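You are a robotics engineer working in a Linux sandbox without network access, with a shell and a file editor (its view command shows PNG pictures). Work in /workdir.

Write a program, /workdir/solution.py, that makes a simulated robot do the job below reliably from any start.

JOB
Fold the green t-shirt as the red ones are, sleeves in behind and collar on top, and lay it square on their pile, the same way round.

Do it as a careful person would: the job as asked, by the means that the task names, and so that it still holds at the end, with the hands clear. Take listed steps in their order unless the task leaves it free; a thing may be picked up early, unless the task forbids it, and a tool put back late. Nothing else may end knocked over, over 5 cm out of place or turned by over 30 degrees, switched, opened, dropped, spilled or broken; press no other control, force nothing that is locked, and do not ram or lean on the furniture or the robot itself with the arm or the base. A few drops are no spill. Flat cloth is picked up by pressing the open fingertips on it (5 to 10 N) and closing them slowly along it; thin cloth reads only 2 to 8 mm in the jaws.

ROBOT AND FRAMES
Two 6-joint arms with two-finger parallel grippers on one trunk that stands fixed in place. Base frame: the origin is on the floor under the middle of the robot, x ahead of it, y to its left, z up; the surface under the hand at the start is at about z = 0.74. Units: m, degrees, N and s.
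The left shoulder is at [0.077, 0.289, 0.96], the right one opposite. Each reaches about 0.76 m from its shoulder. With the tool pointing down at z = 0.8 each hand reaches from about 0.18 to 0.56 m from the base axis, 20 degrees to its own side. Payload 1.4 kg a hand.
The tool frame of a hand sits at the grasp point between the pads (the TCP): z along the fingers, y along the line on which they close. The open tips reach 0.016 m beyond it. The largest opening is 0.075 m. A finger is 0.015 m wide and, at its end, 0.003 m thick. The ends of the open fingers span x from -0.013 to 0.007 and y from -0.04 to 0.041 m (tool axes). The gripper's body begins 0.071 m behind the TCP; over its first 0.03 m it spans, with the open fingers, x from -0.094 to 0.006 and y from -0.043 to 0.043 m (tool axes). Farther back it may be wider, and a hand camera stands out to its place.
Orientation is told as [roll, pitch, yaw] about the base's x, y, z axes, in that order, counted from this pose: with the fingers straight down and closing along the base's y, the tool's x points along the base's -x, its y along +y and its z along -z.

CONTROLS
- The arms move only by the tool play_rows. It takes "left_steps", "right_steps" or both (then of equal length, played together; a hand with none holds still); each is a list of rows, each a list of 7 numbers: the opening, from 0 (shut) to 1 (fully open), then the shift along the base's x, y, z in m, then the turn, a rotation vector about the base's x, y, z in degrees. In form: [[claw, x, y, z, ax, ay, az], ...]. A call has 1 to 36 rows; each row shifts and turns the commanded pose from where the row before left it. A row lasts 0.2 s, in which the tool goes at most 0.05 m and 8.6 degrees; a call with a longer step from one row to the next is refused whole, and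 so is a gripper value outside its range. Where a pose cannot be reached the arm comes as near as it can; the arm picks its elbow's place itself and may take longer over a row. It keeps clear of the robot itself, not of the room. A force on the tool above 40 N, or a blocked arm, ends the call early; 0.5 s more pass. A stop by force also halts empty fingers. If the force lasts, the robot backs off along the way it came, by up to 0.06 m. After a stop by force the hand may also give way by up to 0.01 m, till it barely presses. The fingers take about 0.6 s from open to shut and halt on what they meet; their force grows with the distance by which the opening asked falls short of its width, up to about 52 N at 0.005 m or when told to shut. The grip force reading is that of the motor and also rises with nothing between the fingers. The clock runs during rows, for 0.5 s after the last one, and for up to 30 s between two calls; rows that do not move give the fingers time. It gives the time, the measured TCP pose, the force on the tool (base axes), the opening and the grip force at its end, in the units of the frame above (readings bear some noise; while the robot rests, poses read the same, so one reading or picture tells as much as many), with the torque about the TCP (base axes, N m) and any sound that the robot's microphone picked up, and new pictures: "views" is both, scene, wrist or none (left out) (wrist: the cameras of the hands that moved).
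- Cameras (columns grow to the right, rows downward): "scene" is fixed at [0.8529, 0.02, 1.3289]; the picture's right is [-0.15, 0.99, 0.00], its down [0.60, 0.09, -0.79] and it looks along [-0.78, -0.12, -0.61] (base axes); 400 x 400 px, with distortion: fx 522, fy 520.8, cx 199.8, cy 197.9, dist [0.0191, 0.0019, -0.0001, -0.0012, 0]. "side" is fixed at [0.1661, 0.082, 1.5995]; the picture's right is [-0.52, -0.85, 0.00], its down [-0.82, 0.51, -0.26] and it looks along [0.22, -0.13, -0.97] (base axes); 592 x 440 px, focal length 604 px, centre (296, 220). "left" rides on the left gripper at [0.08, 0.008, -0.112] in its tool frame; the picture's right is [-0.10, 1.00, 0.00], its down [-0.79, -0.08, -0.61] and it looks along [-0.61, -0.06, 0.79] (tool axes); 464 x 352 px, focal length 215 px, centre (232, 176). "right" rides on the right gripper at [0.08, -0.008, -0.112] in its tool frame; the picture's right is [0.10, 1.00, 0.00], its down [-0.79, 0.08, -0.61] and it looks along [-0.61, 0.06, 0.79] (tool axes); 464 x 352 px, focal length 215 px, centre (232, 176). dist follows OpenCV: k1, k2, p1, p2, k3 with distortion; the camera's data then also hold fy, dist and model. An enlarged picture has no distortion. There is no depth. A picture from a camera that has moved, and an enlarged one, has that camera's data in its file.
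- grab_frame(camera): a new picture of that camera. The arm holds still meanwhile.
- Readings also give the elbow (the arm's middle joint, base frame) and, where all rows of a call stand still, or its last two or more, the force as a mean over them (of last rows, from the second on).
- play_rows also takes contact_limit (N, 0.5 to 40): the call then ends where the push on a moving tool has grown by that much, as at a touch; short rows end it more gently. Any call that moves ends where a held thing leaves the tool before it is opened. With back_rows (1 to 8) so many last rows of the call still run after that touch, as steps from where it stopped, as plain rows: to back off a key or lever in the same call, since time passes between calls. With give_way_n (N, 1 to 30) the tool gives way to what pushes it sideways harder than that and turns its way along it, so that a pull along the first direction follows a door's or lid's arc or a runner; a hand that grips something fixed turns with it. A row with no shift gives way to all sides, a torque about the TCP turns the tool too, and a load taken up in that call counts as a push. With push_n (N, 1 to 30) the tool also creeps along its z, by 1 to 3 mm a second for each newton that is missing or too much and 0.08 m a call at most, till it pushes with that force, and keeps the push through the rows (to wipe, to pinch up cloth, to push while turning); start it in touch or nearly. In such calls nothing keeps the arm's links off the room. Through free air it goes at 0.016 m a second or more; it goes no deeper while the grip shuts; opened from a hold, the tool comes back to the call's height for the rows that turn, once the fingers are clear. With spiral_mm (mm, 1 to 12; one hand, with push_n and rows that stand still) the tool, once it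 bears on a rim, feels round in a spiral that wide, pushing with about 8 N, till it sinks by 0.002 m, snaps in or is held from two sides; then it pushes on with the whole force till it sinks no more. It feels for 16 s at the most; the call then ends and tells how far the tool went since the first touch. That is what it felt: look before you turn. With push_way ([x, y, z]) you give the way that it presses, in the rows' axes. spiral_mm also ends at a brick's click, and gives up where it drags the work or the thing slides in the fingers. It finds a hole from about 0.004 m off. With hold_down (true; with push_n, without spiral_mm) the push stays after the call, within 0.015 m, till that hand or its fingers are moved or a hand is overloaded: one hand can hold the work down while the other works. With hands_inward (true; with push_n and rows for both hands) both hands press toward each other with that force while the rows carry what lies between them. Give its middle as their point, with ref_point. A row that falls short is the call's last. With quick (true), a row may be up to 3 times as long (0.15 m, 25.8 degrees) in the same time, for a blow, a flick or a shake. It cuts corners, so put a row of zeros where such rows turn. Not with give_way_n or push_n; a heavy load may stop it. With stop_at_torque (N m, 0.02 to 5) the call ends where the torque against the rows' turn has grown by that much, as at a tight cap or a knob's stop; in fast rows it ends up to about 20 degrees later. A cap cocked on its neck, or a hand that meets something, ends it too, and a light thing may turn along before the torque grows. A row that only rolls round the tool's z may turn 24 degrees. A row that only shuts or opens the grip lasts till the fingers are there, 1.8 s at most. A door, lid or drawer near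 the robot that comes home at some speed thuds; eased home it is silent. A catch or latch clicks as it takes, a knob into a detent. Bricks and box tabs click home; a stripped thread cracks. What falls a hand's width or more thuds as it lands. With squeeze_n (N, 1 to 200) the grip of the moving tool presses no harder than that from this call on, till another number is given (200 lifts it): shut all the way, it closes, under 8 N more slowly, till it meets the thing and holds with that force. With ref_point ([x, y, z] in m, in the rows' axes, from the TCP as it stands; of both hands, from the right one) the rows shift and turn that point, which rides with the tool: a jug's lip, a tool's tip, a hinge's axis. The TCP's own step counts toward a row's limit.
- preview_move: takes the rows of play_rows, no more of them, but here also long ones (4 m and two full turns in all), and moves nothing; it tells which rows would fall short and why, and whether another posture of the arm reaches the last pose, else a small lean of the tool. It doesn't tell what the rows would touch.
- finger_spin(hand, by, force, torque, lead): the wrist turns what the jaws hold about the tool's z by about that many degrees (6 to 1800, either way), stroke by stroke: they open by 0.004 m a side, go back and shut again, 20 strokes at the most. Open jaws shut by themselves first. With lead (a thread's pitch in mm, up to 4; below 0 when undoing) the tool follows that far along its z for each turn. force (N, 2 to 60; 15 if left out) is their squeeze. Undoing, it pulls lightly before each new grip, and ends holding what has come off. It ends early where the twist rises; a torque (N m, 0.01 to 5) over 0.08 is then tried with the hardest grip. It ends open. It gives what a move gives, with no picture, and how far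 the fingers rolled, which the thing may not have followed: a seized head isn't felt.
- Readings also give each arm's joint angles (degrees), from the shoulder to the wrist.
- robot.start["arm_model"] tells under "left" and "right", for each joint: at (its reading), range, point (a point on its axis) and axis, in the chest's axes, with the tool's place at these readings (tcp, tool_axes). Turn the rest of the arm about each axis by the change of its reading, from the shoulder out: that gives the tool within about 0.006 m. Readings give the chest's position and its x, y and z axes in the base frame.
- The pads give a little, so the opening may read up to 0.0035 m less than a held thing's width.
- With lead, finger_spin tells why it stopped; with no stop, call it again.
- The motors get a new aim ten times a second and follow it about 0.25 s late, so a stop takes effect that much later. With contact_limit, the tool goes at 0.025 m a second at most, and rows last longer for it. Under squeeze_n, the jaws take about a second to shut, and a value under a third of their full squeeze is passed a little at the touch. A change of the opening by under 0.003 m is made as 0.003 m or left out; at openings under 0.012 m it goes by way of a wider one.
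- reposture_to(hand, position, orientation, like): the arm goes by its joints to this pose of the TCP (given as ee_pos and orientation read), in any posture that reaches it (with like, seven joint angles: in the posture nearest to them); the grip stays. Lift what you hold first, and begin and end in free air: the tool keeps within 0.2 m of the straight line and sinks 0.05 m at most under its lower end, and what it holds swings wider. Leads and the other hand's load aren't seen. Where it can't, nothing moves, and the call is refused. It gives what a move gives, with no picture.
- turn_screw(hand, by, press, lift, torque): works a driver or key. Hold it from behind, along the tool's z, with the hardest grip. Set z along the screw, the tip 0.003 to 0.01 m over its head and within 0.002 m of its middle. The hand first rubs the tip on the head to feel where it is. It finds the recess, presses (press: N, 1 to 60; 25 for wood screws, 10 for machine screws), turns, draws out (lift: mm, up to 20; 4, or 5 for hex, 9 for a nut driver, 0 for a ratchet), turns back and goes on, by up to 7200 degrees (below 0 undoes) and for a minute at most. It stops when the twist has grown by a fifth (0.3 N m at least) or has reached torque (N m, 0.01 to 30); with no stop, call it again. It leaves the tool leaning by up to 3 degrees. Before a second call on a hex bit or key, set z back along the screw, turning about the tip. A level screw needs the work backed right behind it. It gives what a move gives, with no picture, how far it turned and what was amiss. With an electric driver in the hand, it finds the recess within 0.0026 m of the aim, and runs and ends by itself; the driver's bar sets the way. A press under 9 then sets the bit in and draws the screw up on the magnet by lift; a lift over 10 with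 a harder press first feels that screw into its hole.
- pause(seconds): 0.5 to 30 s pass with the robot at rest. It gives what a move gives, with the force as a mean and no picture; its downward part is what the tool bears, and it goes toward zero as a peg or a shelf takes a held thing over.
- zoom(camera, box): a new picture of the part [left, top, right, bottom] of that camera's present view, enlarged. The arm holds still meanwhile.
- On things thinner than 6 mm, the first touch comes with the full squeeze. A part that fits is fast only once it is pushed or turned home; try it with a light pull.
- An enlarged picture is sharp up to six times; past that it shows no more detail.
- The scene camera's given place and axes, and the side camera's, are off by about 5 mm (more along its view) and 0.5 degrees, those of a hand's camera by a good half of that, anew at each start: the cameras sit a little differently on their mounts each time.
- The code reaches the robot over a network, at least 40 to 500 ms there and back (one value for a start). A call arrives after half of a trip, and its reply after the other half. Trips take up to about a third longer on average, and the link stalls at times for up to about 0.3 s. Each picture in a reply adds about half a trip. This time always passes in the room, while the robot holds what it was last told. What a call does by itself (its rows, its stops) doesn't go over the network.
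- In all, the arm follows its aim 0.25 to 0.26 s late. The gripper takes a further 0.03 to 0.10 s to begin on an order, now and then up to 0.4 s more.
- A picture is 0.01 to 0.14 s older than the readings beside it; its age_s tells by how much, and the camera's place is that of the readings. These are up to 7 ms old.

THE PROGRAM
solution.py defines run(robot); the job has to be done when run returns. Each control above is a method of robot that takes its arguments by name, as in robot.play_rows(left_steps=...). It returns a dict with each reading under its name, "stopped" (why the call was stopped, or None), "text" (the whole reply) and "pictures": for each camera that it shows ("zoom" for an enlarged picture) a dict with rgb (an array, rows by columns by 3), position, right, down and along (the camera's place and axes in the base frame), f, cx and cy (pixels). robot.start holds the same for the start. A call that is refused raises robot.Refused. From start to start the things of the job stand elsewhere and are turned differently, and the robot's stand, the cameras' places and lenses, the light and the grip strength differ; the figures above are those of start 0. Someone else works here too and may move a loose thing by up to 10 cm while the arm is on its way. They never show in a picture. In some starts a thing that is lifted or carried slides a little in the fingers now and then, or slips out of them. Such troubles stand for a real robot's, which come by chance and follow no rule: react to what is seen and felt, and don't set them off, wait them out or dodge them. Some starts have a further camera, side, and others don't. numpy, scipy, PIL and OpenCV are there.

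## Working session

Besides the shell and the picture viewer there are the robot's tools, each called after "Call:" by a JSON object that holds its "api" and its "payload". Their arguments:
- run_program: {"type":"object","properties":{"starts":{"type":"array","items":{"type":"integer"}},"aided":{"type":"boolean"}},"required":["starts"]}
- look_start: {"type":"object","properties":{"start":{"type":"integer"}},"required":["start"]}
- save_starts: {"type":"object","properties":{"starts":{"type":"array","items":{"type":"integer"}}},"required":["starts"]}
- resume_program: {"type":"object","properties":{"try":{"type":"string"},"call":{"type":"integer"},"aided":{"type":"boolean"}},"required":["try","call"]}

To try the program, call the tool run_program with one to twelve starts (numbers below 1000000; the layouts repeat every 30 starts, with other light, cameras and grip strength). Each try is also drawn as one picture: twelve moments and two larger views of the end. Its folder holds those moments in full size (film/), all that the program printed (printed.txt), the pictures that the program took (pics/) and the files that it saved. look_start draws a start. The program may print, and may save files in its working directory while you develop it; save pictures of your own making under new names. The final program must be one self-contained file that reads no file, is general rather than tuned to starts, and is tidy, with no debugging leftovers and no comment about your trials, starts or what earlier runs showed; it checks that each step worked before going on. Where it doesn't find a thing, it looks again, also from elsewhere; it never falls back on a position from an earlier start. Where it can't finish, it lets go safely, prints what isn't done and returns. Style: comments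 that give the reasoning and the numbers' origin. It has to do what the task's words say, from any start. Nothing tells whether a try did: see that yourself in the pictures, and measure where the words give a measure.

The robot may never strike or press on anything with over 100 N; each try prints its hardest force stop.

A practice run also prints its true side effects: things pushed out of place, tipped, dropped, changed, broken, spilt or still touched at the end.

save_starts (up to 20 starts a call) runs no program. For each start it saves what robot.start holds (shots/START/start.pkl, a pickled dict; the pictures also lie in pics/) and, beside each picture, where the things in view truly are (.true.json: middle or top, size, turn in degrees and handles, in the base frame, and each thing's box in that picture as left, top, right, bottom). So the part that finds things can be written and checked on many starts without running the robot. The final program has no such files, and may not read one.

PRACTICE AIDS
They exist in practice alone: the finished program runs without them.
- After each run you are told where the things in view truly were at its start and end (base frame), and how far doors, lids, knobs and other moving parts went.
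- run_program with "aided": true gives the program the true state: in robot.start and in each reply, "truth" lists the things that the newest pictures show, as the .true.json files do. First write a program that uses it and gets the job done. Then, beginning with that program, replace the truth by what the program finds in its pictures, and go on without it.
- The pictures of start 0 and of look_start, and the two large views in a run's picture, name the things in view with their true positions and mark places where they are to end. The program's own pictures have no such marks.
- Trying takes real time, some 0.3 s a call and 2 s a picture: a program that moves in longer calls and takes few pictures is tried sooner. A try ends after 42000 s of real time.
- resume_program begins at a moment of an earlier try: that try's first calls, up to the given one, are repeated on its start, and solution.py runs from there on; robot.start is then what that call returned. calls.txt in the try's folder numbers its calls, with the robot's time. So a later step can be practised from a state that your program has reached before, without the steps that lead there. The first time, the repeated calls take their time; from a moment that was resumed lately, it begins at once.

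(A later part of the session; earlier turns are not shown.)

```bash
cd /workdir; cat src/f_job.py
```

```text
# ---------------------------------------------------------------- the job

INSET = 0.021       # a corner is pinched this far inside its tip, where it is wider than the jaws
EDGE_OPENING = 0.55     # 41 mm: one finger lands beside the edge and pushes all its layers into the jaws
FOLD_LINE = 0.088   # the side folds lie this far from the middle
SLEEVE_ROOT = np.array([0.362, 0.155])      # just inside the shoulder's edge, in line with the side seam
FOLDED = np.array([0.229, 0.189])           # a folded red shirt, from its fold to its collar's tips and across
SIGNS = ((1, "+"), (-1, "-"))
OPT = {}


class Lane(Box):
    """The ground for a lay. The held edge ends at `centre`, with the cloth toward `yaw` from it.
    The cloth hangs `drop` from the hands, the right one `lead` ahead of the left along the cloth."""

    def __init__(self, centre, yaw, drop, lead=0):
        super().__init__(centre, yaw, (0, 0))
        self.drop, self.lead, self.run = drop, lead, drop + 0.06

    def stations(self, points, span):
        """From the points up to the top, and from there down, for hands `span` apart."""
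        start, across = (points["left"] + points["right"]) / 2, points["left"] - points["right"]
        turn = wrap(self.yaw + 90 - heading(across))
        peak, high = self.world([self.run, 0]), self.drop + 0.035
        width = math.sqrt(max(span**2 - self.lead**2, 0.01))
        up, down = {}, {}
        for hand, side in SIDE.items():
            def station(centre, z, share, width, slope):
                along, rise = way(slope)
                ahead = -side * self.lead / 2 * share * at(-along * way(self.yaw), rise)
                point = at(centre + side * width / 2 * way(self.yaw + 90 - turn * (1 - share)), TABLE + z) + ahead
                return point, turn * share, UPRIGHT
            up[hand] = [(at(points[hand], TABLE + 0.06), 0, UPRIGHT),
                        station(start + 0.25 * (peak - start), 0.17, 0.4, min(norm(across), width), 90),
                        station(start + 0.65 * (peak - start), 0.1 + 0.55 * high, 0.85, width - 0.03, 90),
                        station(peak, high, 1, width + 0.015, 90)]
            down[hand] = [station(self.world([self.run * (1 - gone), 0]), 0.009 + (high - 0.009) * left, 1, width + more, slope)
                          for gone, left, more, slope in ((0.05, 0.88, 0.012, 90), (0.25, 0.66, 0.012, 75), (0.5, 0.42, 0.012, 55),
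                                                          (0.75, 0.2, 0.008, 35), (0.9, 0.06, 0.003, 15), (1, 0, -0.002, 0))]
        return up, down

    def shorten(self, rig, points, span):
        """Takes as much off the run as the arms are too short for."""
        while self.run > 0.2 and any(rig.reach(hand, up[-1][0], self.yaw) is None for wide in (span, span + 0.06)
                                     for hand, up in self.stations(points, wide)[0].items()):
            self.run -= 0.01
        self.run -= 0.01 * (self.run < self.drop + 0.06)


def axle_for(hitch):
    """Cloth drawn by one point follows as a trailer does: there is a point beyond its
    middle that only ever moves toward the hitch. For a flat load their distances from
    the middle multiply to the square of the load's mean radius, here 78 mm."""
    middle = np.array([0.015, -0.007])     # the sleeves lie toward the collar and the right
    return middle - unit(hitch - middle) * 0.078**2 / norm(hitch - middle)


def trailed(box, hitch, pull):
    """Where a Box comes to lie when its hitch is drawn straight on by `pull`."""
    rod = hitch - axle_for(hitch)
    off = math.radians(wrap(box.yaw + heading(rod) - heading(pull)))
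    yaw = box.yaw + math.degrees(2 * math.atan(math.tan(off / 2) * math.exp(-norm(pull) / norm(rod))) - off)
    return Box(box.world(hitch) + pull - turned(hitch, yaw), yaw, box.size)


class Job(Bench):
    def __init__(self, robot):
        super().__init__(robot)
        self.lay_out()

    def lay_out(self):
        corners = self.table.corners()
        self.front, self.end = corners[:, 0].min(), corners[:, 1].max()
        self.middle = float(np.clip(0, self.pile.centre[1] + 0.46, self.end - 0.26))
        self.field = Box((0.47, self.middle), 0, (0.5, 0.52))
        self.bare_pile = self.pile      # as it was last seen without the green shirt
        self.history = []
        self.undone = "isn't folded and on the pile"

    def corner_grip(self, tip, yaw=None, stray=90, opening=OPENING):
        """A grip just inside a corner. After a miss the jaws go wider and close another way."""
        inward, _ = self.top.inward(tip)
        yaw = (heading(inward) if yaw is None else yaw) + (0, 45, -45, 90)[self.misses % 4]
        xy = tip + (INSET + 0.003 * min(self.misses, 2)) * inward
        return Grip(xy, yaw, stray, self.ground(xy), min(0.65, opening + 0.1 * self.misses))

    def ground(self, xy):
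        return PILE_TOP if self.pile.depth(xy) > -0.02 else TABLE

    def lay(self, spots, points, span, lane):
        """Lifts the held cloth, draws it taut and lays it toward the robot, so that the table drags it flat."""
        rig = self.rig
        up, down = lane.stations(points, span)
        self.carry(spots, up, 0.3)
        for _ in range(6):
            told, got = (norm(rig.tip("left", q["left"]) - rig.tip("right", q["right"]))
                         for q in (rig.aim, {hand: rig.posture(hand) for hand in HANDS}))
            trace("stretch", round(told, 3), round(got, 3), [float(rig.width(h)) for h in HANDS])
            span += 0.03
            wider = {hand: way[-1:] for hand, way in lane.stations(points, span)[0].items()}
            if told - got > 0.02 or not all(rig.holds(hand) and self.route(spots[hand], wider[hand])[0] is not None for hand in HANDS):
                break
            self.carry(spots, wider, 0.15)
        taut = lane.stations(points, got)[1]
        if all(q is not None for hand in HANDS for q in self.route(spots[hand], taut[hand])):
            down = taut
        self.carry(spots, down, 0.24)
        self.let_go(spots, down, -0.012 * way(lane.yaw))

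    def plan_lay(self, grips, span, lanes):
        points = {hand: grip.xy for hand, grip in grips.items()}
        for lane in lanes:
            lane.shorten(self.rig, points, span)
            up, down = lane.stations(points, span)
            spots = self.plan(grips, {hand: up[hand] + down[hand] for hand in HANDS})
            if spots:
                return spots, lane
        trace("no plan", points)
        return None, None

    def pinch_and_lay(self, grips, span, lanes):
        spots, lane = self.plan_lay(grips, span, lanes)
        if spots:
            trace("lane", lane.centre, lane.yaw, round(lane.run, 2))
            self.pinch(spots)
            self.lay(spots, {hand: grip.xy for hand, grip in grips.items()}, span, lane)
        return bool(spots)

    def tips(self, lie):
        """Places to hang the shirt from, best first. A sleeve is best of all."""
        top, last = self.top, self.last()
        reach = norm(top.rim - top.grid.xy[top.shirt].mean(0))
        tips = top.rim[[k for k in np.argsort(-reach) if reach[k] >= np.roll(reach, 8 - k)[:17].max()]]
        if last in ("half", "pile", "nudge") and top.printed.any():
            # By its fold, where the print is, the shirt would stay folded.
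            tips = tips[np.argsort(-norm(tips - top.grid.xy[top.printed].mean(0)))]
        elif self.history:
            # The near tips were held last and would give the same lay again; the far ones hung lowest.
            tips = tips[np.argsort(-tips[:, 0])]
        sleeves = [lie.sleeve_tip(side) for side, sign in SIGNS if lie.merit > 0.5 and lie.shows("sleeve" + sign, "shoulder" + sign) > 0.5]
        if last == "strip":
            sleeves = [top.rim.mean(0) + [0, -0.1]]     # they lie on top, halfway to the collar
        tips = [tip for tip in sleeves if tip is not None] + list(tips)
        return np.roll(tips, -(self.repeats("spread") // 2 + self.misses // 2), axis=0)

    def spread(self, tips):
        """Hangs the shirt from a tip, trails it out on the table, takes what hung lowest and lays it down by both.
        Below a sleeve hangs the other sleeve or the opposite hem corner, and both lay the shirt open."""
        rig = self.rig
        choices = [(hand, tip) for some in (tips[:3], tips[3:]) for hand in HANDS[::-1] for tip in some]
        for hand, tip in choices:
            grip = self.corner_grip(tip)
            high, end = self.field.world(np.array([[0.05, -0.11], [-0.17, 0.27]]) * [1, SIDE[hand]])
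            up = [(point, 0, UPRIGHT) for point in (at(grip.xy, grip.z + 0.08), at((grip.xy + high) / 2, TABLE + 0.3), at(high, TABLE + 0.53))]
            down = [(at(high + (end - high) * gone, TABLE + z), 0, UPRIGHT) for gone, z in ((0.1, 0.42), (0.25, 0.3), (0.5, 0.21), (0.75, 0.15), (1, 0.1))]
            spots = self.plan({hand: grip}, {hand: up + down})
            if spots:
                break
        else:
            raise Trouble("the shirt lies out of reach")
        other, along = OTHER[hand], unit(end - high)
        self.pinch(spots)
        self.carry(spots, {hand: up}, 0.35)
        self.carry(spots, {hand: down}, 0.3)
        for self.misses in range(3):
            top = self.look(area(Box(end - 0.31 * along, heading(along), (0.38, 0.26))), [other], tag="trail", whole=False)
            if not rig.holds(hand) or not len(top.rim):
                raise Trouble("the shirt has slipped out")
            low = top.rim[(norm(top.rim - end) * ((top.rim - end) @ along < 0)).argmax()]
            grip, span = self.corner_grip(low), norm(low - end)
            points = {hand: end, other: grip.xy}
            lane = Lane((max(0.27, self.front), self.middle), 0, 0.33)
            lane.shorten(rig, points, span)
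            second = self.plan({other: grip}, {other: lane.stations(points, span)[0][other][:1]})
            if not second:
                break
            try:
                self.pinch(second)
            except Miss as miss:
                trace("MISS", miss)
                continue
            self.lay({**spots, **second}, points, span, lane)
            return True
        raise Trouble("the shirt's other end can't be taken")

    def side_lanes(self):
        return [Lane((max(0.27, self.front - 0.02) + more, self.middle), 0, 0.42, 0.06) for more in (0, 0.025)]

    def lay_by_side(self, lie):
        """Lays the shirt across, with its collar to the right, by the hem corner and the sleeve of one side.
        The sleeve's tip may leave a pleat across the chest, and is far to reach; its root is the other choice."""
        found = []
        for side, sign in SIGNS:
            place = SLEEVE_ROOT * [1, side]
            fit = lie.near(place)
            # A lay by the hem that had too short a run leaves a pleat, so that each end needs its own fit.
            upper = fit if self.last() == "side" and self.history[-2:-1] == ["hem"] and fit.share > 0.55 else lie
            hem, tip = lie.hem_corner(side), upper.sleeve_tip(side)
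            if hem is None or tip is None or lie.shows("side" + sign) < 0.2:
                continue
            # With the collar to the right, side 1 is the far one; brought near, it turns the shirt over.
            face_up = (lie.print_shows() > 0.001) != (side > 0)
            if upper.shows("sleeve" + sign) + upper.shows("shoulder" + sign, "neck" + sign) > 0.45 and 0.24 < norm(hem - tip) < 0.42:
                bad = max(self.top.inward(hem)[1], self.top.inward(tip)[1]) - face_up
                found.append((bad, hem, self.corner_grip(tip), 0.325))
                if fit.share > 0.6:
                    root = Grip(fit.world(place), fit.yaw + 90 + 28 * side, 45, opening=EDGE_OPENING)
                    found.append((bad + 0.3 * (-1)**(self.repeats("side") + OPT["root"]), hem, root, 0.335))
        for bad, hem, grip, span in sorted(found, key=lambda option: option[0]):
            trace("side", round(bad, 2), hem, grip.xy, span)
            grips = {"left": self.corner_grip(hem, heading(grip.xy - hem), opening=EDGE_OPENING), "right": grip}
            if self.pinch_and_lay(grips, span, self.side_lanes()):
                return True
        return False

    def hem_lanes(self):
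        """The left hand takes the right hem corner next, and can't get at it to the right of y = -0.1.
        Where the table ends too soon for that, the shirt is laid aslant."""
        y = min(0.07, self.end - 0.15)
        yaw = float(np.clip((self.end - y - 0.22) * 220, -16, -7))
        x = max(0.28, self.front + 0.03) - 0.15 * way(yaw)[1]
        return [Lane((x + more, y), yaw, 0.42) for more in (0, 0.025)]

    def lay_by_hem(self, lie):
        corners = [lie.hem_corner(side) for side in (1, -1)]
        if any(p is None for p in corners) or lie.shows("hem+", "hem-") + lie.shows("side+", "side-") < 0.7:
            return False
        # With side 1 in the left hand, the shirt comes down with the same face up.
        pairs = (corners, corners[::-1]) if lie.print_shows() > 0.001 else (corners[::-1], corners)
        along = heading(corners[0] - corners[1])
        return any(self.pinch_and_lay({hand: self.corner_grip(corner, along, opening=EDGE_OPENING) for hand, corner in zip(HANDS, pair)},
                                      0.27, self.hem_lanes()) for pair in pairs if pair[0][1] > pair[1][1] - 0.1)

    def turn_over(self, lie):
        """Turns the face-up shirt over by one of its fold lines, so that the side beyond falls on its back."""
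        places = {"left": np.array([0.016, FOLD_LINE + 0.022]), "right": np.array([0.382, FOLD_LINE])}
        if abs(wrap(lie.yaw + 90)) > 35 or lie.print_shows() < 0.001:
            return False
        fits = {hand: lie.near(place) for hand, place in places.items()}
        points = {hand: fits[hand].world(place) for hand, place in places.items()}
        span = norm(points["left"] - points["right"])
        trace("turn_over?", round(lie.print_shows(), 4), [round(float(f.share), 2) for f in fits.values()], round(span, 3), points)
        if min(fit.share for fit in fits.values()) < 0.78 or span < 0.27:
            return False
        # The hem is open. One finger goes down beside it, so that front and back are both pushed into
        # the jaws, where they read 3 mm or more; the front alone reads 2 mm.
        grips = {"left": Grip(points["left"], fits["left"].yaw + 90, 15, opening=EDGE_OPENING, least=0.0026 if self.misses < 2 else 0.001),
                 "right": Grip(points["right"], fits["right"].yaw, 90)}
        return self.pinch_and_lay(grips, 0.345, [Lane((max(0.275, self.front + 0.025) + more, self.middle), 0, 0.33) for more in (0, 0.025)])

    def fold(self, grips, ends, arc, leans, turns):
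        """Carries the pinched edge over an arc to `ends` and lets it go there. The arc is given as pairs of the
        way gone and the height, both as shares of the whole way. Meanwhile the hands turn, and their tips swing back."""
< truncated lines 256-331 >
...op.rim).min(), 3), "in", round(box.depth(top.rim).max(), 3), "creases", round(top.creases() * 1e4, 1))
        return box

    def fold_in_half(self, strip):
        """Folds the collar's end over to the hem by its two corners. They are only 15 cm
        apart, so each hand leans toward its own side and the two pass each other."""
        rim = strip.local(self.top.rim)
        end = rim[np.abs(rim[:, 0] - strip.size[0] / 2 + 0.05) < 0.02, 1]
        apart = max(0.14, np.ptp(end) - 0.026 - 0.008 * min(self.misses, 2))
        corners = [np.array([rim[np.abs(rim[:, 1] - v + 0.004 * np.sign(v)) < 0.006, 0].max(initial=0) - 0.011, v])
                   for v in (end.min() + end.max()) / 2 + np.array([-apart, apart]) / 2]
        for pair, tilt in itertools.product((corners, corners[::-1]), (30, 36)):
            grips = {hand: Grip(strip.world(corner), strip.yaw + 90 - 90 * SIDE[hand], 15, opening=0.45, tilt=tilt) for hand, corner in zip(HANDS, pair)}
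            ends = {hand: at(strip.world(corner * [-1, 1] + [OPT["over"], 0]), TABLE + OPT["drop"]) for hand, corner in zip(HANDS, pair)}
            if self.fold(grips, ends, OPT["arc"], {}, {}):
                return True
        return False

    def bundle(self):
        """The shirt folded in half, as a Box from the fold to the collar's tips, whose yaw points to the collar;
        None if it isn't. Where it has been lost on the way, the print tells that yaw: it lies toward the fold."""
        top = self.top
        printed = top.grid.xy[top.printed]
        if len(printed) * top.grid.step**2 < 0.002:
            return None
        box = self.outline_box(self.pile.yaw if top.z > PILE_TOP else 90 if self.last() == "half" else
                               heading(top.grid.xy[top.shirt].mean(0) - printed.mean(0)))
        if box is None or not (0.16 < box.size[0] < 0.26 and 0.15 < box.size[1] < 0.23):
            return None
        tips = np.percentile(box.local(top.rim)[:, 0], 98) - box.size[0] / 2
        return Box(box.world([tips / 2, 0]), wrap(box.yaw), box.size + [tips, 0])

    def look_at_pile(self):
        """Finds the pile anew. Under the green shirt only a shift of it shows, as red beyond its edges.
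        A small one is the upper shirt's alone, and then the green one belongs midway between the two."""
        views = self.views_of(area(Box(self.pile.centre, self.pile.yaw, self.pile.size + 0.08)), ["right"])
        grid = Grid(self.pile.centre, 0.28, 0.002)
        top = TopView(views, grid, PILE_FACE, 2.5)
        if (self.pile.depth(grid.xy[top.shirt]) > -0.02).mean() < 0.05 if top.area else True:
            self.pile = self.bare_pile = find_pile(views, grid, PILE_FACE) or self.pile
        else:
            bare = self.bare_pile
            red = bare.local(grid.xy[cv2.morphologyEx((top.red & ~top.shirt).astype(np.uint8), cv2.MORPH_OPEN, disc(2)) > 0])
            if len(red) > 200:
                low, high = np.percentile(red, [1, 99], axis=0)
                shift = (high - bare.size / 2 - 0.004).clip(0) + (low + bare.size / 2 + 0.004).clip(None, 0)
                shift -= np.clip(shift / 2, -0.01, 0.01)
                if norm(shift) > norm(bare.local(self.pile.centre)):
                    self.pile = Box(bare.world(shift), bare.yaw, bare.size)
        trace("pile", vars(self.pile), views=views, outline=self.pile.corners(), z=PILE_FACE)
        self.rig.block = self.pile, PILE_TOP
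        return views

    def tow_path(self, bundle, hitch, straight):
        """Places and turns of the hitch that bring the folded shirt square onto the pile, the last part `straight`."""
        axle = axle_for(hitch)
        rod = norm(hitch - axle)
        first, last = way(bundle.yaw + heading(hitch - axle)), way(self.pile.yaw + heading(hitch - axle))
        end = self.pile.world(axle - [0.01, 0.004])    # the hand trails its aim, and the cloth stretches
        a, b, t = bundle.world(axle), end - straight * last, np.linspace(0, 1, 80)[:, None]
        curves = []
        for ahead, behind in itertools.product((0.03, 0.06, 0.1, 0.15, 0.2, 0.3, 0.4), repeat=2):
            p, q = a + ahead * first, b - behind * last
            track = (1 - t)**3 * a + 3 * t * (1 - t) * ((1 - t) * p + t * q) + t**3 * b
            facing = unit((1 - t)**2 * (p - a) + 2 * t * (1 - t) * (q - p) + t * t * (b - q))
            steer = math.degrees(math.atan(rod * (norm(np.diff(facing, axis=0)) / norm(np.diff(track, axis=0))).max()))
            places = np.vstack([track + rod * facing, end + rod * last])
            # A gentle curve is best, unless it leads more than 0.66 m from the shoulder, where the hand lies flat.
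            curves.append((steer + 400 * max(0, norm(places - SHOULDER["right"][:2]).max() - 0.66), places, facing))
        effort, places, facing = min(curves, key=lambda curve: curve[0])
        turns = [wrap(heading(v) - heading(first)) for v in (*facing, last)]
        gone = np.r_[0, np.cumsum(norm(np.diff(places, axis=0)))]
        stops = np.linspace(0, gone[-1], max(4, math.ceil(gone[-1] / 0.03)) + 1)
        trace("tow", round(straight, 2), round(effort), round(gone[-1], 2), norm(places - SHOULDER["right"][:2]).max().round(2))
        return np.array([np.interp(stops, gone, x) for x in places.T]).T, np.interp(stops, gone, turns), effort

    def hitch_grip(self, bundle, hitch):
        """A grip across the fold. With one finger beyond it, both halves come into the jaws; held by
        its top alone, the shirt would shear."""
        xy = bundle.world(hitch - 0.003 * min(self.misses, 2) * unit(hitch))
        return Grip(xy, bundle.yaw + 90 - OPT["slant"] * np.sign(hitch[1]), 15 + 15 * min(self.misses, 2), self.ground(xy) + 0.003, 0.6, strict=0.2)

    def onto_pile(self, bundle):
        """Tows the folded shirt by a corner of its fold over the table and up onto the pile.
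        Hung from one hand it would fall into a tent, and the other hand doesn't reach that far."""
        hitch = np.array(OPT["hitch"]) - bundle.size / 2
        grip = self.hitch_grip(bundle, hitch)
        for straight in (0.12, 0.08, 0.04, 0):
            places, turns, effort = self.tow_path(bundle, hitch, straight)
            to_go = np.r_[np.cumsum(norm(np.diff(places, axis=0))[::-1])[::-1], 0]
            # Drawn low over the pile's edge, the cloth would take the pile along; the last stretch flattens it again.
            # Far out the hand lies so flat that it has to go higher too, for its camera's sake.
            heights = np.maximum.reduce([np.interp(to_go, *OPT["lift"]) + PILE_TOP,
                                         np.interp(-self.pile.depth(places), [0.02, 0.12], [PILE_TOP + 0.042, TABLE]) * (to_go > 0.15),
                                         np.interp(norm(places - SHOULDER["right"][:2]), [0.63, 0.72], [TABLE, TABLE + 0.07])])
            heights[0] = grip.z + 0.012
            stations = {"right": [(at(xy, z), turn, UPRIGHT) for xy, z, turn in zip(places, heights, turns)]}
            spots = effort < 64 + 20 * (straight < 0.02) and self.plan({"right": grip}, stations)
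            if spots:
                break
        else:
            trace("no plan", grip.xy)
            return False
        self.pinch(spots)
        for part in np.split(np.arange(len(places)), [len(places) - 11, len(places) - 7, len(places) - 4, len(places) - 2]):  # DEV
            self.carry(spots, {"right": [stations["right"][k] for k in part]}, 0.12)
            snap(self.rig, "tow", ("side", "right"))
            trace("carried", self.rig.tip("right"), stations["right"][part[-1]][0], float(self.rig.width("right")))
        self.let_go(spots, stations, 0.015 * way(self.pile.yaw + heading(hitch)))
        return True

    def askew(self, bundle):
        """How far each corner of the folded shirt is from its place on the pile, along the pile's edges."""
        return self.pile.local(bundle.corners()) - Box((0, 0), 0, bundle.size).corners()

    def nudge(self, bundle):
        """Draws a corner of the fold a little way, if that sets the shirt squarer on the pile. Cloth can't be
        pushed, so the pull has to lead away from its middle. At the open end only the top would come along."""
        options = []
        for side in (-1, 1):
            hitch = (bundle.size / 2 - OPT["hitch"]) * [-1, side]
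            pulls = [pull for pull in area(Box((0, 0), 0, (0.09, 0.09)), 0.0041) if pull @ way(bundle.yaw + heading(hitch)) > 0.2 * norm(pull)]
            misfits = [np.sqrt((self.askew(trailed(bundle, hitch, pull))**2).mean()) + 0.02 * norm(pull) for pull in pulls]
            options.append((min(misfits), hitch, pulls[np.argmin(misfits)]))
        for misfit, hitch, pull in sorted(options, key=lambda option: option[0]):
            if misfit > 0.75 * np.sqrt((self.askew(bundle)**2).mean()) or self.pile.depth(bundle.world(hitch)) < -0.005:
                continue
            grip, after = self.hitch_grip(bundle, hitch), trailed(bundle, hitch, pull)
            # The cloth stretches by some 5 mm before it slides.
            high = max(0.016, norm(pull) * 0.8)
            stations = {"right": [(at(grip.xy + gone * (pull + 0.005 * unit(pull)), PILE_TOP + z), gone * wrap(after.yaw - bundle.yaw), UPRIGHT)
                                  for gone, z in ((0, 0.008), (0.2, high), (0.7, high), (1, 0.013))]}
            spots = self.plan({"right": grip}, stations)
            if spots:
                trace("nudge", hitch, pull, "expect", self.pile.local(after.centre), round(wrap(after.yaw - self.pile.yaw), 1))
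                self.pinch(spots)
                self.carry(spots, stations, 0.06)
                self.let_go(spots, stations, 0.01 * unit(pull))
                return True
        return False

    def fault(self, bundle):
        """What keeps the shirt on the pile from being neat, or None. The task allows 25 mm
        in size and place and 15 mm of sticking out; some of that is kept for errors of sight."""
        top = self.top
        chest = bundle.local(top.grid.xy[top.printed]).mean(0)
        trace("lies", self.pile.local(bundle.centre), round(wrap(bundle.yaw - self.pile.yaw), 1), bundle.size, "askew", np.abs(self.askew(bundle)).max().round(3),
              "out", -bundle.depth(top.rim).min().round(3), "fill", (top.area / bundle.size.prod()).round(2), "chest", chest, "creases", round(top.creases() * 1e4, 1))
        checks = {"isn't of the pile's size": (np.abs(bundle.size - FOLDED) > 0.023).any(),
                  "isn't square on the pile": np.abs(self.pile.local(bundle.corners()) - Box((0, 0), 0, FOLDED).corners()).max() > 0.024,
                  "sticks out": bundle.depth(top.rim).min() < -0.014 or top.area < 0.88 * bundle.size.prod(),
                  "has its collar off the middle": chest[0] > -0.015 or abs(chest[1] + 0.012) > 0.015,
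                  "isn't smooth": top.creases() > 0.0007}
        return next((text for text, found in checks.items() if found), None)

    def last(self):
        return self.history[-1] if self.history else "start"

    def repeats(self, name):
        """How often in a row that step has been the last."""
        return len(list(itertools.takewhile(name.__eq__, reversed(self.history))))

    def attempt(self, name, step, *things):
        """Tries a step and notes it, unless it turns out not to apply or misses the cloth."""
        self.history.append(name)
        try:
            done = step(*things)
        except Miss:
            self.history.pop()
            self.misses += 1
            raise
        if not done:
            self.history.pop()
        self.misses *= not done
        return done

    def survey(self):
        """Looks at the shirt where the last step has left it, and at the height of its edges there."""
        last = self.last()
        if last in ("pile", "nudge"):
            views = self.look_at_pile()
            self.top = top = TopView(views, self.grid, PILE_TOP + 0.013)
            trace("after_" + last, views=views, outline=top.outline, z=top.z, lines=[self.pile.corners()[[0, 1, 2, 3, 0]]])
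            if top.area > 0.02 and self.pile.depth(top.rim.mean(0)) > 0 and len(top.unseen()) < 5:
                return top
        near = max(0.275, self.front + 0.025)
        ground, z = {"start": (Box(self.top.outline.mean(0), 0, (0.3, 0.3)), 0.003),
                     "over": (Box((near + 0.16, self.middle), 0, (0.42, 0.5)), 0.003),
                     "strip": (Box((near + 0.1, self.middle), 0, (0.3, 0.5)), 0.007),
                     "half": (Box((near + 0.1, self.middle + 0.1), 0, (0.3, 0.32)), 0.015),
                     "pile": (self.field, 0.015)}.get(last, (self.field, 0.003))
        return self.look(area(ground), z=TABLE + z, tag="after_" + last)

    def advance(self, patient):
        """Looks at the shirt and does the next step; returns whether the job is over.
        As long as it is `patient`, it begins again with a shirt that hasn't come out neat."""
        last, top = self.last(), self.survey()
        if not len(top.rim):
            raise Trouble("the shirt is nowhere to be seen")
        keen = self.misses < 4
        bundle = self.bundle() if last in ("half", "pile", "nudge") else None
        if bundle and top.z > PILE_TOP:
            self.undone = self.fault(bundle)
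            trace("fault", self.undone)
            amiss = np.abs(self.askew(bundle)).max() > (0.008 if self.undone else 0.014)
            # A pile that has come along with the shirt would only go on doing so.
            steady = norm(self.pile.centre - self.bare_pile.centre) < 0.02 or last == "pile"
            if amiss and keen and steady and self.repeats("nudge") < 3 and self.attempt("nudge", self.nudge, bundle):
                return False
            if not (self.undone and patient):
                return True
        elif bundle and keen:
            self.look_at_pile()
            if self.attempt("pile", self.onto_pile, bundle):
                return False
        self.undone = "isn't folded and on the pile"
        strip = self.outline_box(-90) if last == "strip" and keen else None
        if strip and strip.size[0] > 0.38 and 0.155 < strip.size[1] < 0.21 and (top.creases() < 0.0009 or not patient):
            if self.attempt("half", self.fold_in_half, strip):
                return False
        lie = find_lies(top)[0]
        trace("lie", round(lie.merit, 2), round(lie.yaw), round(top.area, 3))
        steps = [("strip", self.fold_far_side)] * (last in ("over", "strip"))
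        steps += [("over", self.turn_over)]
        # A step that has been repeated without laying the shirt out gives way to the next.
        steps += [("side", self.lay_by_side)] * (self.repeats("side") < 3 + int(lie.merit > 0.8))
        steps += [("hem", self.lay_by_hem)] * (self.repeats("hem") < 2)
        if not (keen and lie.merit > 0.35 and top.area > 0.05 and any(self.attempt(name, step, lie) for name, step in steps)):
            self.attempt("spread", self.spread, self.tips(lie))
        return False
```

```bash
cd /workdir; sed -n 254,334p src/f_job.py
```

```text
        """Carries the pinched edge over an arc to `ends` and lets it go there. The arc is given as pairs of the
        way gone and the height, both as shares of the whole way. Meanwhile the hands turn, and their tips swing back."""
        chords = {hand: ends[hand][:2] - grip.xy for hand, grip in grips.items()}
        travel = unit(sum(chords.values()))

        def arcs(starts):
            return {hand: [(at(starts[hand].xy + chord * gone, TABLE + (ends[hand][2] - TABLE) * min(1, 0.4 + 2 * gone) + norm(chord) * high),
                            turns.get(hand, 0) * min(1, gone * 1.2),
                            grips[hand].tilt * way(grips[hand].yaw) - travel * leans.get(hand, 0) * max(0, gone * 1.5 - 0.5))
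                           for gone, high in arc]
                    for hand, chord in chords.items()}
        spots = self.plan(grips, arcs(grips))
        if not spots:
            trace("no plan", {h: g.xy for h, g in grips.items()})
            return False
        self.pinch(spots)
        stations = arcs(spots)
        if any(q is None for hand, spot in spots.items() for q in self.route(spot, stations[hand])):
            stations = arcs(grips)
        self.carry(spots, stations, 0.14)
        trace("folded", {h: (self.rig.tip(h), ends[h], float(self.rig.width(h))) for h in spots})
        snap(self.rig, "fold", ("scene", "side") + HANDS)
        self.let_go(spots, stations, 0.03 * travel)
        return True

    def near_fold(self, lie):
        """The line of the first fold, as a Box with its origin at the hem; None if it isn't there or isn't straight."""
        rim = lie.local(self.top.rim)
        near = rim[(turned(self.top.normals, -lie.yaw)[:, 1] < -0.9) & (rim[:, 0] > 0.04) & (rim[:, 0] < 0.37) & (rim[:, 1] < 0)]
        if len(near) < 40 or abs(wrap(lie.yaw + 90)) > 30:
            return None
        slope, offset = np.polyfit(*near.T, 1)
        rough = np.std(near[:, 1] - offset - slope * near[:, 0])
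        trace("near fold", round(offset, 3), round(offset + 0.4 * slope, 3), "rough", round(rough, 4), "print", round(lie.print_shows(), 4))
        if rough > 0.005 or max(abs(offset + FOLD_LINE), abs(offset + 0.4 * slope + FOLD_LINE)) > 0.03:
            return None
        return Box(lie.world([0, offset]), lie.yaw + math.degrees(math.atan(slope)), (0, 0))

    def fold_far_side(self, lie):
        """Folds the far side and its sleeve onto the back, square to the near fold. Each is held by an edge, and
        the hand turns as that edge has to: the sleeve would otherwise go on pointing away, and end doubled back."""
        edge, tip = self.near_fold(lie), lie.sleeve_tip(1)
        if edge is None or tip is None:
            return False
        inset = 0.016 + 0.003 * min(self.misses, 2)
        hem = Grip(lie.near(HEM_CORNER).world(HEM_CORNER + [0.02, -inset]), lie.yaw, 45, opening=EDGE_OPENING)
        sleeve = Box(tip, lie.near(SLEEVE_TIP).yaw, (0, 0))
        for name in OPT["sleeve"]:
            along, inward = {"shoulder": (unit(SHOULDER_SEAM - SLEEVE_TIP), unit(CUFF - SLEEVE_TIP)),
                             "cuff": (unit(CUFF - SLEEVE_TIP), unit(SHOULDER_SEAM - SLEEVE_TIP))}[name]
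            yaw = sleeve.yaw + heading(along)
            grips = {"left": hem, "right": Grip(sleeve.world(0.018 * along + (inset - 0.003) * inward), yaw, 15, opening=EDGE_OPENING, strict=0)}
            ends = {}
            for hand, grip in grips.items():
                u, v = edge.local(grip.xy)
                slack, drop = OPT["flap"][hand]
                ends[hand] = at(edge.world([u + 0.004 * -SIDE[hand], 2 * 0.182 - v + slack]), TABLE + drop)
            trace("sleeve", name, round(wrap(yaw, 180)), round(2 * wrap(edge.yaw - yaw, 180)))
            if self.fold(grips, ends, OPT["flap_arc"], {"left": 40, "right": OPT["lean"]}, {"right": 2 * wrap(edge.yaw - yaw, 180)}):
                return True
        return False

    def outline_box(self, yaw):
        """The rectangle that the folded shirt fills, turned about `yaw`; None if it has no four sides."""
        top = self.top
        off = wrap(np.degrees(np.arctan2(top.normals[:, 1], top.normals[:, 0])) - yaw, 90)
        box = Box(top.rim.mean(0), yaw + off[(np.abs(off[:, None] - off) < 8).sum(1).argmax()], (0, 0))
        for _ in range(4):
            rim, out = box.local(top.rim), turned(top.normals, -box.yaw)
            sides = [rim[out @ way(90 * k) > 0.9] for k in range(4)]
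            if min(map(len, sides)) < 8:
                return None
            ahead, left, behind, right = (np.median(side[:, k % 2]) for k, side in enumerate(sides))
            # The turn that fits all four sides best.
            along, beside = np.vstack([turned(side - side.mean(0), -90 * k - 90) for k, side in enumerate(sides)]).T
            box = Box(box.world([(ahead + behind) / 2, (left + right) / 2]), box.yaw + math.degrees(along @ beside / (along @ along)),
                      (ahead - behind, left - right))
        trace("box", box.centre, round(box.yaw, 1), box.size, "out", round(-box.depth(top.rim).min(), 3), "in", round(box.depth(top.rim).max(), 3), "creases", round(top.creases() * 1e4, 1))
        return box

    def fold_in_half(self, strip):
```

```bash
cd /workdir; cat src/e_work.py
```

```text
# ---------------------------------------------------------------- the work place

# Postures for the first look round: high, low and far, with the wrist turned
# each way, so that every joint's offset shows. They keep within 0.47 m of the
# robot's middle, since walls aren't known yet, and the hands 0.25 m apart.
LOOK_ROUND = np.array([
    [22, 10, 89, 79, 90, 6], [18, 24, 80, 70, 90, 30], [4, 10, 70, 85, 70, 100], [4, 30, 60, 86, 90, 110],
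    [-10, 25, 70, 80, 65, 90], [-22, 8, 88, 82, 90, 35], [0, -11, 91, 80, 90, 0], [8, 40, 56, 60, 90, 0],
    [15, 22, 94, 60, 100, -35], [20, 10, 70, 85, 110, -70], [10, 20, 65, 85, 120, -90], [10, 30, 60, 86, 90, -110],
    [-15, 23, 76, 72, 90, -40], [20, 5, 88, 84, 90, 20]], float)
PRESS = 7           # N on the cloth, the middle of what the task names
HOVER = 0.08        # the fingertips travel this high, clear of a heap
OPENING = 0.4       # 30 mm, which gathers a small fold and not a bunch
UPRIGHT = (0, 0)
PILE_TOP = TABLE + 0.042
PILE_FACE = TABLE + 0.032    # the height at which the upper shirt is widest


class Outlooks:
    """The postures from which a hand can look at the table, to choose from."""

    def __init__(self, rig, hand, sample):
        self.rig, self.hand, shapes = rig, hand, []
        for out, z in itertools.product((0.2, 0.28, 0.36, 0.44, 0.52), (0.92, 0.99, 1.06, 1.13)):
            q = rig.reach(hand, at(SHOULDER[hand] + [out, 0, 0], z), 0)
            wrists = [(90, 0), (90, 45), (90, -45), (90, 90), (90, -90), (65, 90), (115, -90), (45, 90), (135, -90)]
            shapes += [np.r_[0, q[1:4], wrist] for wrist in wrists if q is not None]
        p0, R0 = forward(hand, sample.q)
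        poses = [forward(hand, q) for q in shapes]
        C = np.array([p + R @ R0.T @ (sample.C - p0) for p, R in poses]) - SHOULDER[hand]
        R = np.array([R @ R0.T @ sample.R for _, R in poses])
        swings = np.arange(-70, 71, 10)
        self.q = np.vstack([np.add(shapes, [swing, 0, 0, 0, 0, 0]) for swing in swings])
        self.C = np.vstack([C @ rz(-SIDE[hand] * swing).T for swing in swings]) + SHOULDER[hand]
        self.R = np.vstack([rz(-SIDE[hand] * swing) @ R for swing in swings])
        self.K = sample.K
        self.free = cv2.erode(cv2.fillPoly(np.ones_like(sample.free), [View.GRIPPER], 0), disc(14), borderValue=0)

    def best(self, xy, have, other):
        """The posture that adds most to how well the points are seen, and how well that is."""
        sight = np.c_[xy, np.full(len(xy), TABLE)] - self.C[:, None]
        h = sight @ self.R @ self.K.T
        u, v = np.moveaxis((h[..., :2] / np.maximum(h[..., 2:], 0.01)).astype(int), -1, 0)
        well = self.free[v.clip(0, len(self.free) - 1), u.clip(0, self.free.shape[1] - 1)] * (h[..., 2] > 0)
        well = np.maximum(have, well * (0.5 + 0.5 / (1 + 2 * (sight[..., :2]**2).sum(2) / sight[..., 2]**2)))
        travel = np.abs(self.q - self.rig.aim[self.hand]).max(1)
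        for k in np.argsort(travel / 3000 - well.mean(1)):
            if self.rig.allowed(self.hand, self.q[k]) and gap({self.hand: self.q[k], OTHER[self.hand]: other}) > 0.1:
                return self.q[k], well[k]
        raise Trouble("no place to look from")


class Bench:
    """The robot at its table: looking, pinching and carrying."""

    def __init__(self, robot):
        self.rig = rig = Rig(robot)
        self.misses = 0     # pinches in a row that have failed
        rig.reset(dict.fromkeys(HANDS, LOOK_ROUND[0]))
        views = []
        for q in LOOK_ROUND:
            rig.move({hand: [q] for hand in HANDS}, 0.45, dict.fromkeys(HANDS, OPENING), rest=1)
            views += [rig.view(hand) for hand in HANDS]
        count = rig.calibrate(views + [rig.view(name) for name in ("scene", "side") if name in robot.start["pictures"]])
        self.size_up(views)
        # The look round keeps close to the robot, and may miss the table's end beyond the pile.
        self.outlooks = {hand: Outlooks(rig, hand, next(v for v in views if v.camera == hand)) for hand in HANDS}
        beyond = Box(self.pile.centre, 0, (0.45, 0.55)) if self.pile else Box(self.table.centre, self.table.yaw, self.table.size + 0.3)
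        views += self.views_of(area(beyond, 0.08), HANDS)
        self.size_up(views)
        if self.pile is None:
            raise Trouble("the pile of red shirts is nowhere to be seen")
        corners = self.table.corners()
        low, high = np.maximum(corners.min(0) - 0.1, (-0.1, -0.95)), np.minimum(corners.max(0) + 0.1, (0.95, 0.8))
        self.grid = Grid((low + high) / 2, (high - low) / 2, 0.003)
        self.top = TopView(views, self.grid, slant=1)
        trace("room", count, rig.shift, vars(self.table), vars(self.pile), views=views, x=rig.calibration.x, table=self.table, pile=self.pile)
        self.touch_table(HANDS)

    def size_up(self, views):
        rig = self.rig
        self.table = find_table(views)
        self.pile = find_pile(views, Grid((0.5, 0), (0.6, 1), 0.004), PILE_FACE)
        rig.block, rig.walls = self.pile and (self.pile, PILE_TOP), []
        # A wall may stand at any side of the table but those which the robot reaches over.
        for k in range(4):
            normal = way(self.table.yaw + 90 * k)
            point = self.table.centre - normal * self.table.size[k % 2] / 2
            if min((SHOULDER[hand][:2] - point) @ normal for hand in HANDS) > 0.2:
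                rig.walls.append((point, normal))

    def touch_table(self, hands):
        """Pictures leave the fingertips' height some millimetres in doubt; a touch settles it."""
        rig, spots = self.rig, {}
        xy = self.grid.xy[::8, ::8].reshape(-1, 2).astype(float)
        room = np.minimum(self.table.depth(xy), -self.pile.depth(xy))
        room = np.minimum(room, norm(xy - self.top.outline.mean(0)) - 0.17)
        for hand in hands:
            merit = np.minimum(room, 0.12) - 0.3 * norm(xy - SHOULDER[hand][:2] - [0.33, -0.08 * SIDE[hand]])
            for k in np.argsort(-merit)[:40:4]:
                found = self.plan({hand: Grip(xy[k], heading(xy[k] - SHOULDER[hand][:2]), 30)}, {hand: [(at(xy[k], TABLE + HOVER), 0, UPRIGHT)]})
                if found and room[k] > 0.03:
                    spots.update(found)
                    break
        if len(spots) == 2 and gap({hand: spot.above(0) for hand, spot in spots.items()}) < 0.06:
            for hand in hands:
                self.touch_table([hand])
        elif spots:
            rig.travel({**self.idle(), **{hand: spot.above(HOVER) for hand, spot in spots.items()}})
            rig.move({hand: [spot.above(0.025)] for hand, spot in spots.items()})
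            rig.move({hand: [spot.above(-0.018)] for hand, spot in spots.items()}, 0.025, rest=1)
            for hand, spot in spots.items():
                miss = rig.tip(hand)[2] - rig.tip(hand, spot.above(0))[2]
                trace("touch", hand, spot.xy, spot.tilt, miss)
                rig.shift[hand][2] -= np.clip(miss, -0.015, 0.015)
            rig.move({hand: [spot.above(HOVER)] for hand, spot in spots.items()}, 0.35)

    def views_of(self, xy, hands):
        """Pictures from where the points xy are seen best."""
        rig, views, well = self.rig, [], np.zeros(len(xy))
        for _ in range(3):
            postures = dict(rig.aim, **{hand: PARKED for hand in hands})
            for hand in sorted(hands, key=lambda hand: norm(xy.mean(0) - SHOULDER[hand][:2])):
                postures[hand], well = self.outlooks[hand].best(xy, well, postures[OTHER[hand]])
            rig.travel({hand: postures[hand] for hand in hands}, dict.fromkeys(hands, OPENING), rest=1)
            views += [rig.view(hand) for hand in hands]
            if (well > 0).mean() > 0.95:
                break
        return views

    def look(self, xy, hands=HANDS, z=TABLE + 0.003, tag="look", whole=True):
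        """A top view of the shirt, which is expected about the points xy.
        With `whole`, the hands go on to where its outline leaves their pictures."""
        views = self.views_of(xy, hands)
        top = TopView(views, self.grid, z)
        if whole and top.area < 0.005:
            views += self.views_of(area(self.table, 0.12), HANDS)
            top = TopView(views, self.grid, z)
        if whole and len(top.unseen()) > 4:
            views += self.views_of(np.vstack([top.unseen()[::3], top.rim[::12]]), HANDS)
            top = TopView(views, self.grid, z)
        trace(tag, len(views), round(top.area, 4), views=views, outline=top.outline, z=z, tips={h: self.rig.tip(h) for h in HANDS})
        self.top = top
        return top

    def spots(self, hand, grip):
        """The ways in which a hand can stand for a grip, best first. The tilt is across the
        closing line, so that both tips lie on the cloth; beyond 40 degrees the camera would too."""
        out, found = heading(grip.xy - SHOULDER[hand][:2]), []
        for turn, half in itertools.product(np.linspace(-grip.stray, grip.stray, 2 * math.ceil(grip.stray / 15) + 1), (-180, 0, 180)):
            yaw = out + wrap(grip.yaw + turn - out, 180) + half
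            if abs(yaw - out) > grip.wrist or grip.tilt and abs(wrap(yaw - grip.yaw)) > 90:
                continue
            tilt, _ = self.rig.least_tilt(hand, at(grip.xy, grip.z + 0.02), lambda tilt: stance(yaw, tilt * way(yaw)), grip.tilt, 40)
            if tilt is not None:
                spot = Spot(self.rig, hand, grip, yaw, tilt + 2 * (tilt > grip.tilt), abs(turn) + tilt)
                found += [spot] * spot.possible()
        return sorted(found, key=lambda spot: spot.cost)

    def route(self, spot, stations):
        """Postures for stations, each a point, a turn since the pinch and a lean."""
        return [self.rig.reach(spot.hand, point, spot.yaw + turn, lean) for point, turn, lean in stations]

    def idle(self):
        """Where each arm waits while the other works: swung aside, unless it holds something."""
        rig = self.rig
        return {hand: rig.aim[hand] if rig.holds(hand) else
                next((q for q in (PARKED - [swing, 0, 0, 0, 0, 0] for swing in (35, 20)) if rig.allowed(hand, q)), PARKED) for hand in HANDS}

    def plan(self, grips, stations):
        """Spots for the grips from which the hands can go through their stations, or None."""
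        options = []
        for hand, grip in grips.items():
            if self.table.depth(grip.xy) < 0.012:
                return None
            options.append([])
            for spot in self.spots(hand, grip)[:14]:
                route = self.route(spot, stations[hand])
                if any(q is None for q in route):
                    continue
                point, turn, _ = stations[hand][-1]
                twist = max(0, abs(spot.yaw + turn - heading(point - SHOULDER[hand])) - WRIST_TURN)
                options[-1].append((spot.cost + grip.strict * twist, spot, [spot.above(HOVER), spot.above(0), *route]))
        for choice in sorted(itertools.product(*options), key=lambda choice: sum(cost for cost, _, _ in choice))[:80]:
            routes = {spot.hand: route for _, spot, route in choice}
            over = {**self.idle(), **{hand: route[0] for hand, route in routes.items()}}
            if gap(over) > CLEAR and self.rig.keep_clear(routes, over):
                return {spot.hand: spot for _, spot, _ in choice}
        return None

    def hover(self, spots):
        """Goes over the spots and moves them to where the hands' own cameras now show the cloth."""
        rig = self.rig
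        rig.travel({**self.idle(), **{hand: spot.above(HOVER) for hand, spot in spots.items()}},
                   {hand: spot.grip.opening for hand, spot in spots.items()}, rest=1)
        views = {hand: rig.view(hand) for hand in spots}
        drifts = {hand: self.top.drift(views[hand], spot.xy) for hand, spot in spots.items()}
        trace("hover", drifts, {h: rig.lag(h) for h in spots}, views=list(views.values()), marks=[s.xy for s in spots.values()], outline=self.top.outline)
        for hand, (shift, differs) in drifts.items():
            # In free air the arms end within 6 mm of their aim; far more would make the way down a blow.
            if norm(rig.lag(hand)) > 0.016:
                raise Trouble("a hand doesn't get over the cloth")
            # From so close by, the edges of a thick fold or a heap seem some centimetres out of
            # place. If a second look from above found the cloth there again, that is the reason.
            thick, unlike = self.top.z > TABLE + 0.01, max(norm(shift) / 0.025, differs / 0.12)
            if unlike > 1 + 0.6 * thick + self.misses:
                raise Miss("the cloth isn't where it was seen")
            if unlike < 1 and not thick:
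                spots[hand] = spots[hand].moved(shift)

    def pinch(self, spots):
        """Presses the open fingertips on the cloth and closes them slowly along it."""
        rig, rows = self.rig, {}
        self.hover(spots)
        for hand, spot in spots.items():
            # The last steps are short, since a touch at more than 3 cm/s is a knock.
            rows[hand] = [spot.above(height) for height in (0.05, 0.028, 0.015, 0.007, 0.002, -0.002)]
            push = strain(hand, rows[hand][-1], [0, 0, -PRESS])
            rows[hand] += [rows[hand][-1] + share * push for share in [0.2, 0.5, *np.linspace(0.75, 1.1, 7)]]
        closing = np.r_[[1] * 9, 0.75, 0.5, 0.25, 0, 0, 0]
        rig.play(rows, {hand: closing * spot.grip.opening for hand, spot in spots.items()})
        trace("pinched", {h: (rig.tip(h), s.xy, round(s.yaw), float(s.tilt), float(rig.width(h))) for h, s in spots.items()})
        # Over 15 mm is more than all the shirt's layers, so that something else is in the jaws.
        if not all(spot.grip.least <= rig.width(hand) < 0.015 for hand, spot in spots.items()):
            rig.play({hand: [spot.above(height) for height in (0, 0, 0.002, 0.006, 0.02, 0.05, HOVER)] for hand, spot in spots.items()},
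                     {hand: spot.grip.opening for hand, spot in spots.items()})
            raise Miss("the fingers missed the cloth")

    def carry(self, spots, stations, speed):
        self.rig.move({hand: self.route(spot, stations[hand]) for hand, spot in spots.items()}, speed)

    def let_go(self, spots, stations, away=(0, 0)):
        """Opens at the last station, then draws the fingers off by `away` and up."""
        rows = {}
        for hand, spot in spots.items():
            point, turn, lean = stations[hand][-1]
            steps = ((0, 0.001), (0, 0.002), (0.15, 0.004), (0.6, 0.012), (1, 0.035), (1, 0.07), (1, 0.11))
            rows[hand] = [self.rig.aim[hand]]
            for share, rise in steps:
                # The drawing off is given up where it would take the hand out of its room.
                fits = [q for q in self.route(spot, [(point + at(np.multiply(away, share * k), rise), turn, lean) for k in (1, 0)])
                        if q is not None and np.abs(q - rows[hand][-1]).max() < 22]
                rows[hand].append(fits[0] if fits else rows[hand][-1])
        count = next((n for n in (7, 6) if self.rig.keep_clear({hand: route[1:n + 1] for hand, route in rows.items()})), 5)
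        self.rig.play({hand: route[1:count + 1] for hand, route in rows.items()}, {hand: spot.grip.opening for hand, spot in spots.items()})

    def stand_back(self):
        """Sets down whatever is held and parks both arms, however they were left."""
        rig = self.rig
        drops = {hand: TABLE + 0.09 - rig.tip(hand)[2] for hand in HANDS if rig.holds(hand) and rig.tip(hand)[2] > TABLE + 0.1}
        if drops:
            rig.shove(drops)
        rig.shove(dict.fromkeys(HANDS, 0.005), 0.6)
        rig.shove({hand: max(0, TABLE + 0.16 - rig.tip(hand)[2]) for hand in HANDS})
        for hand in sorted(HANDS, key=lambda hand: -rig.tip(hand)[2]):
            rig.reset({hand: PARKED})


class Grip:
    """A place to pinch, with the fingers closing across `yaw` or up to `stray` off that.
    `strict` says how bad it is if the wrist can't turn all the way with the cloth."""

    def __init__(self, xy, yaw, stray=90, z=TABLE, opening=OPENING, strict=0.5, tilt=0, least=0.001):
        self.xy, self.yaw, self.stray, self.z, self.opening, self.strict, self.tilt = xy, yaw, stray, z, opening, strict, tilt
        self.least = least
        self.wrist = 180 if tilt else WRIST_TURN + 5


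class Spot:
    """A grip with the hand's stance over it."""

    def __init__(self, rig, hand, grip, yaw, tilt, cost):
        self.rig, self.hand, self.grip, self.xy, self.yaw, self.tilt, self.cost = rig, hand, grip, grip.xy, yaw, tilt, cost

    def above(self, height):
        """The posture with the tips' lower corner (10 mm off their middle) so high above the point."""
        p = at(self.xy, self.grip.z + height + 0.01 * math.sin(math.radians(self.tilt)))
        most = self.tilt if height <= 0.02 else self.tilt + 12
        return self.rig.least_tilt(self.hand, p, lambda tilt: stance(self.yaw, tilt * way(self.yaw)), self.tilt, most)[1]

    def possible(self):
        return all(self.above(height) is not None for height in (0, -0.02, 0.02, 0.028, 0.05, HOVER))

    def moved(self, shift):
        """This spot shifted, as far as the arm can follow."""
        for share, more in itertools.product((1, 0.5), (0, 5)):
            spot = Spot(self.rig, self.hand, self.grip, self.yaw, self.tilt + more, self.cost)
            spot.xy = self.xy + share * shift
            if spot.possible():
                return spot
        return self
```

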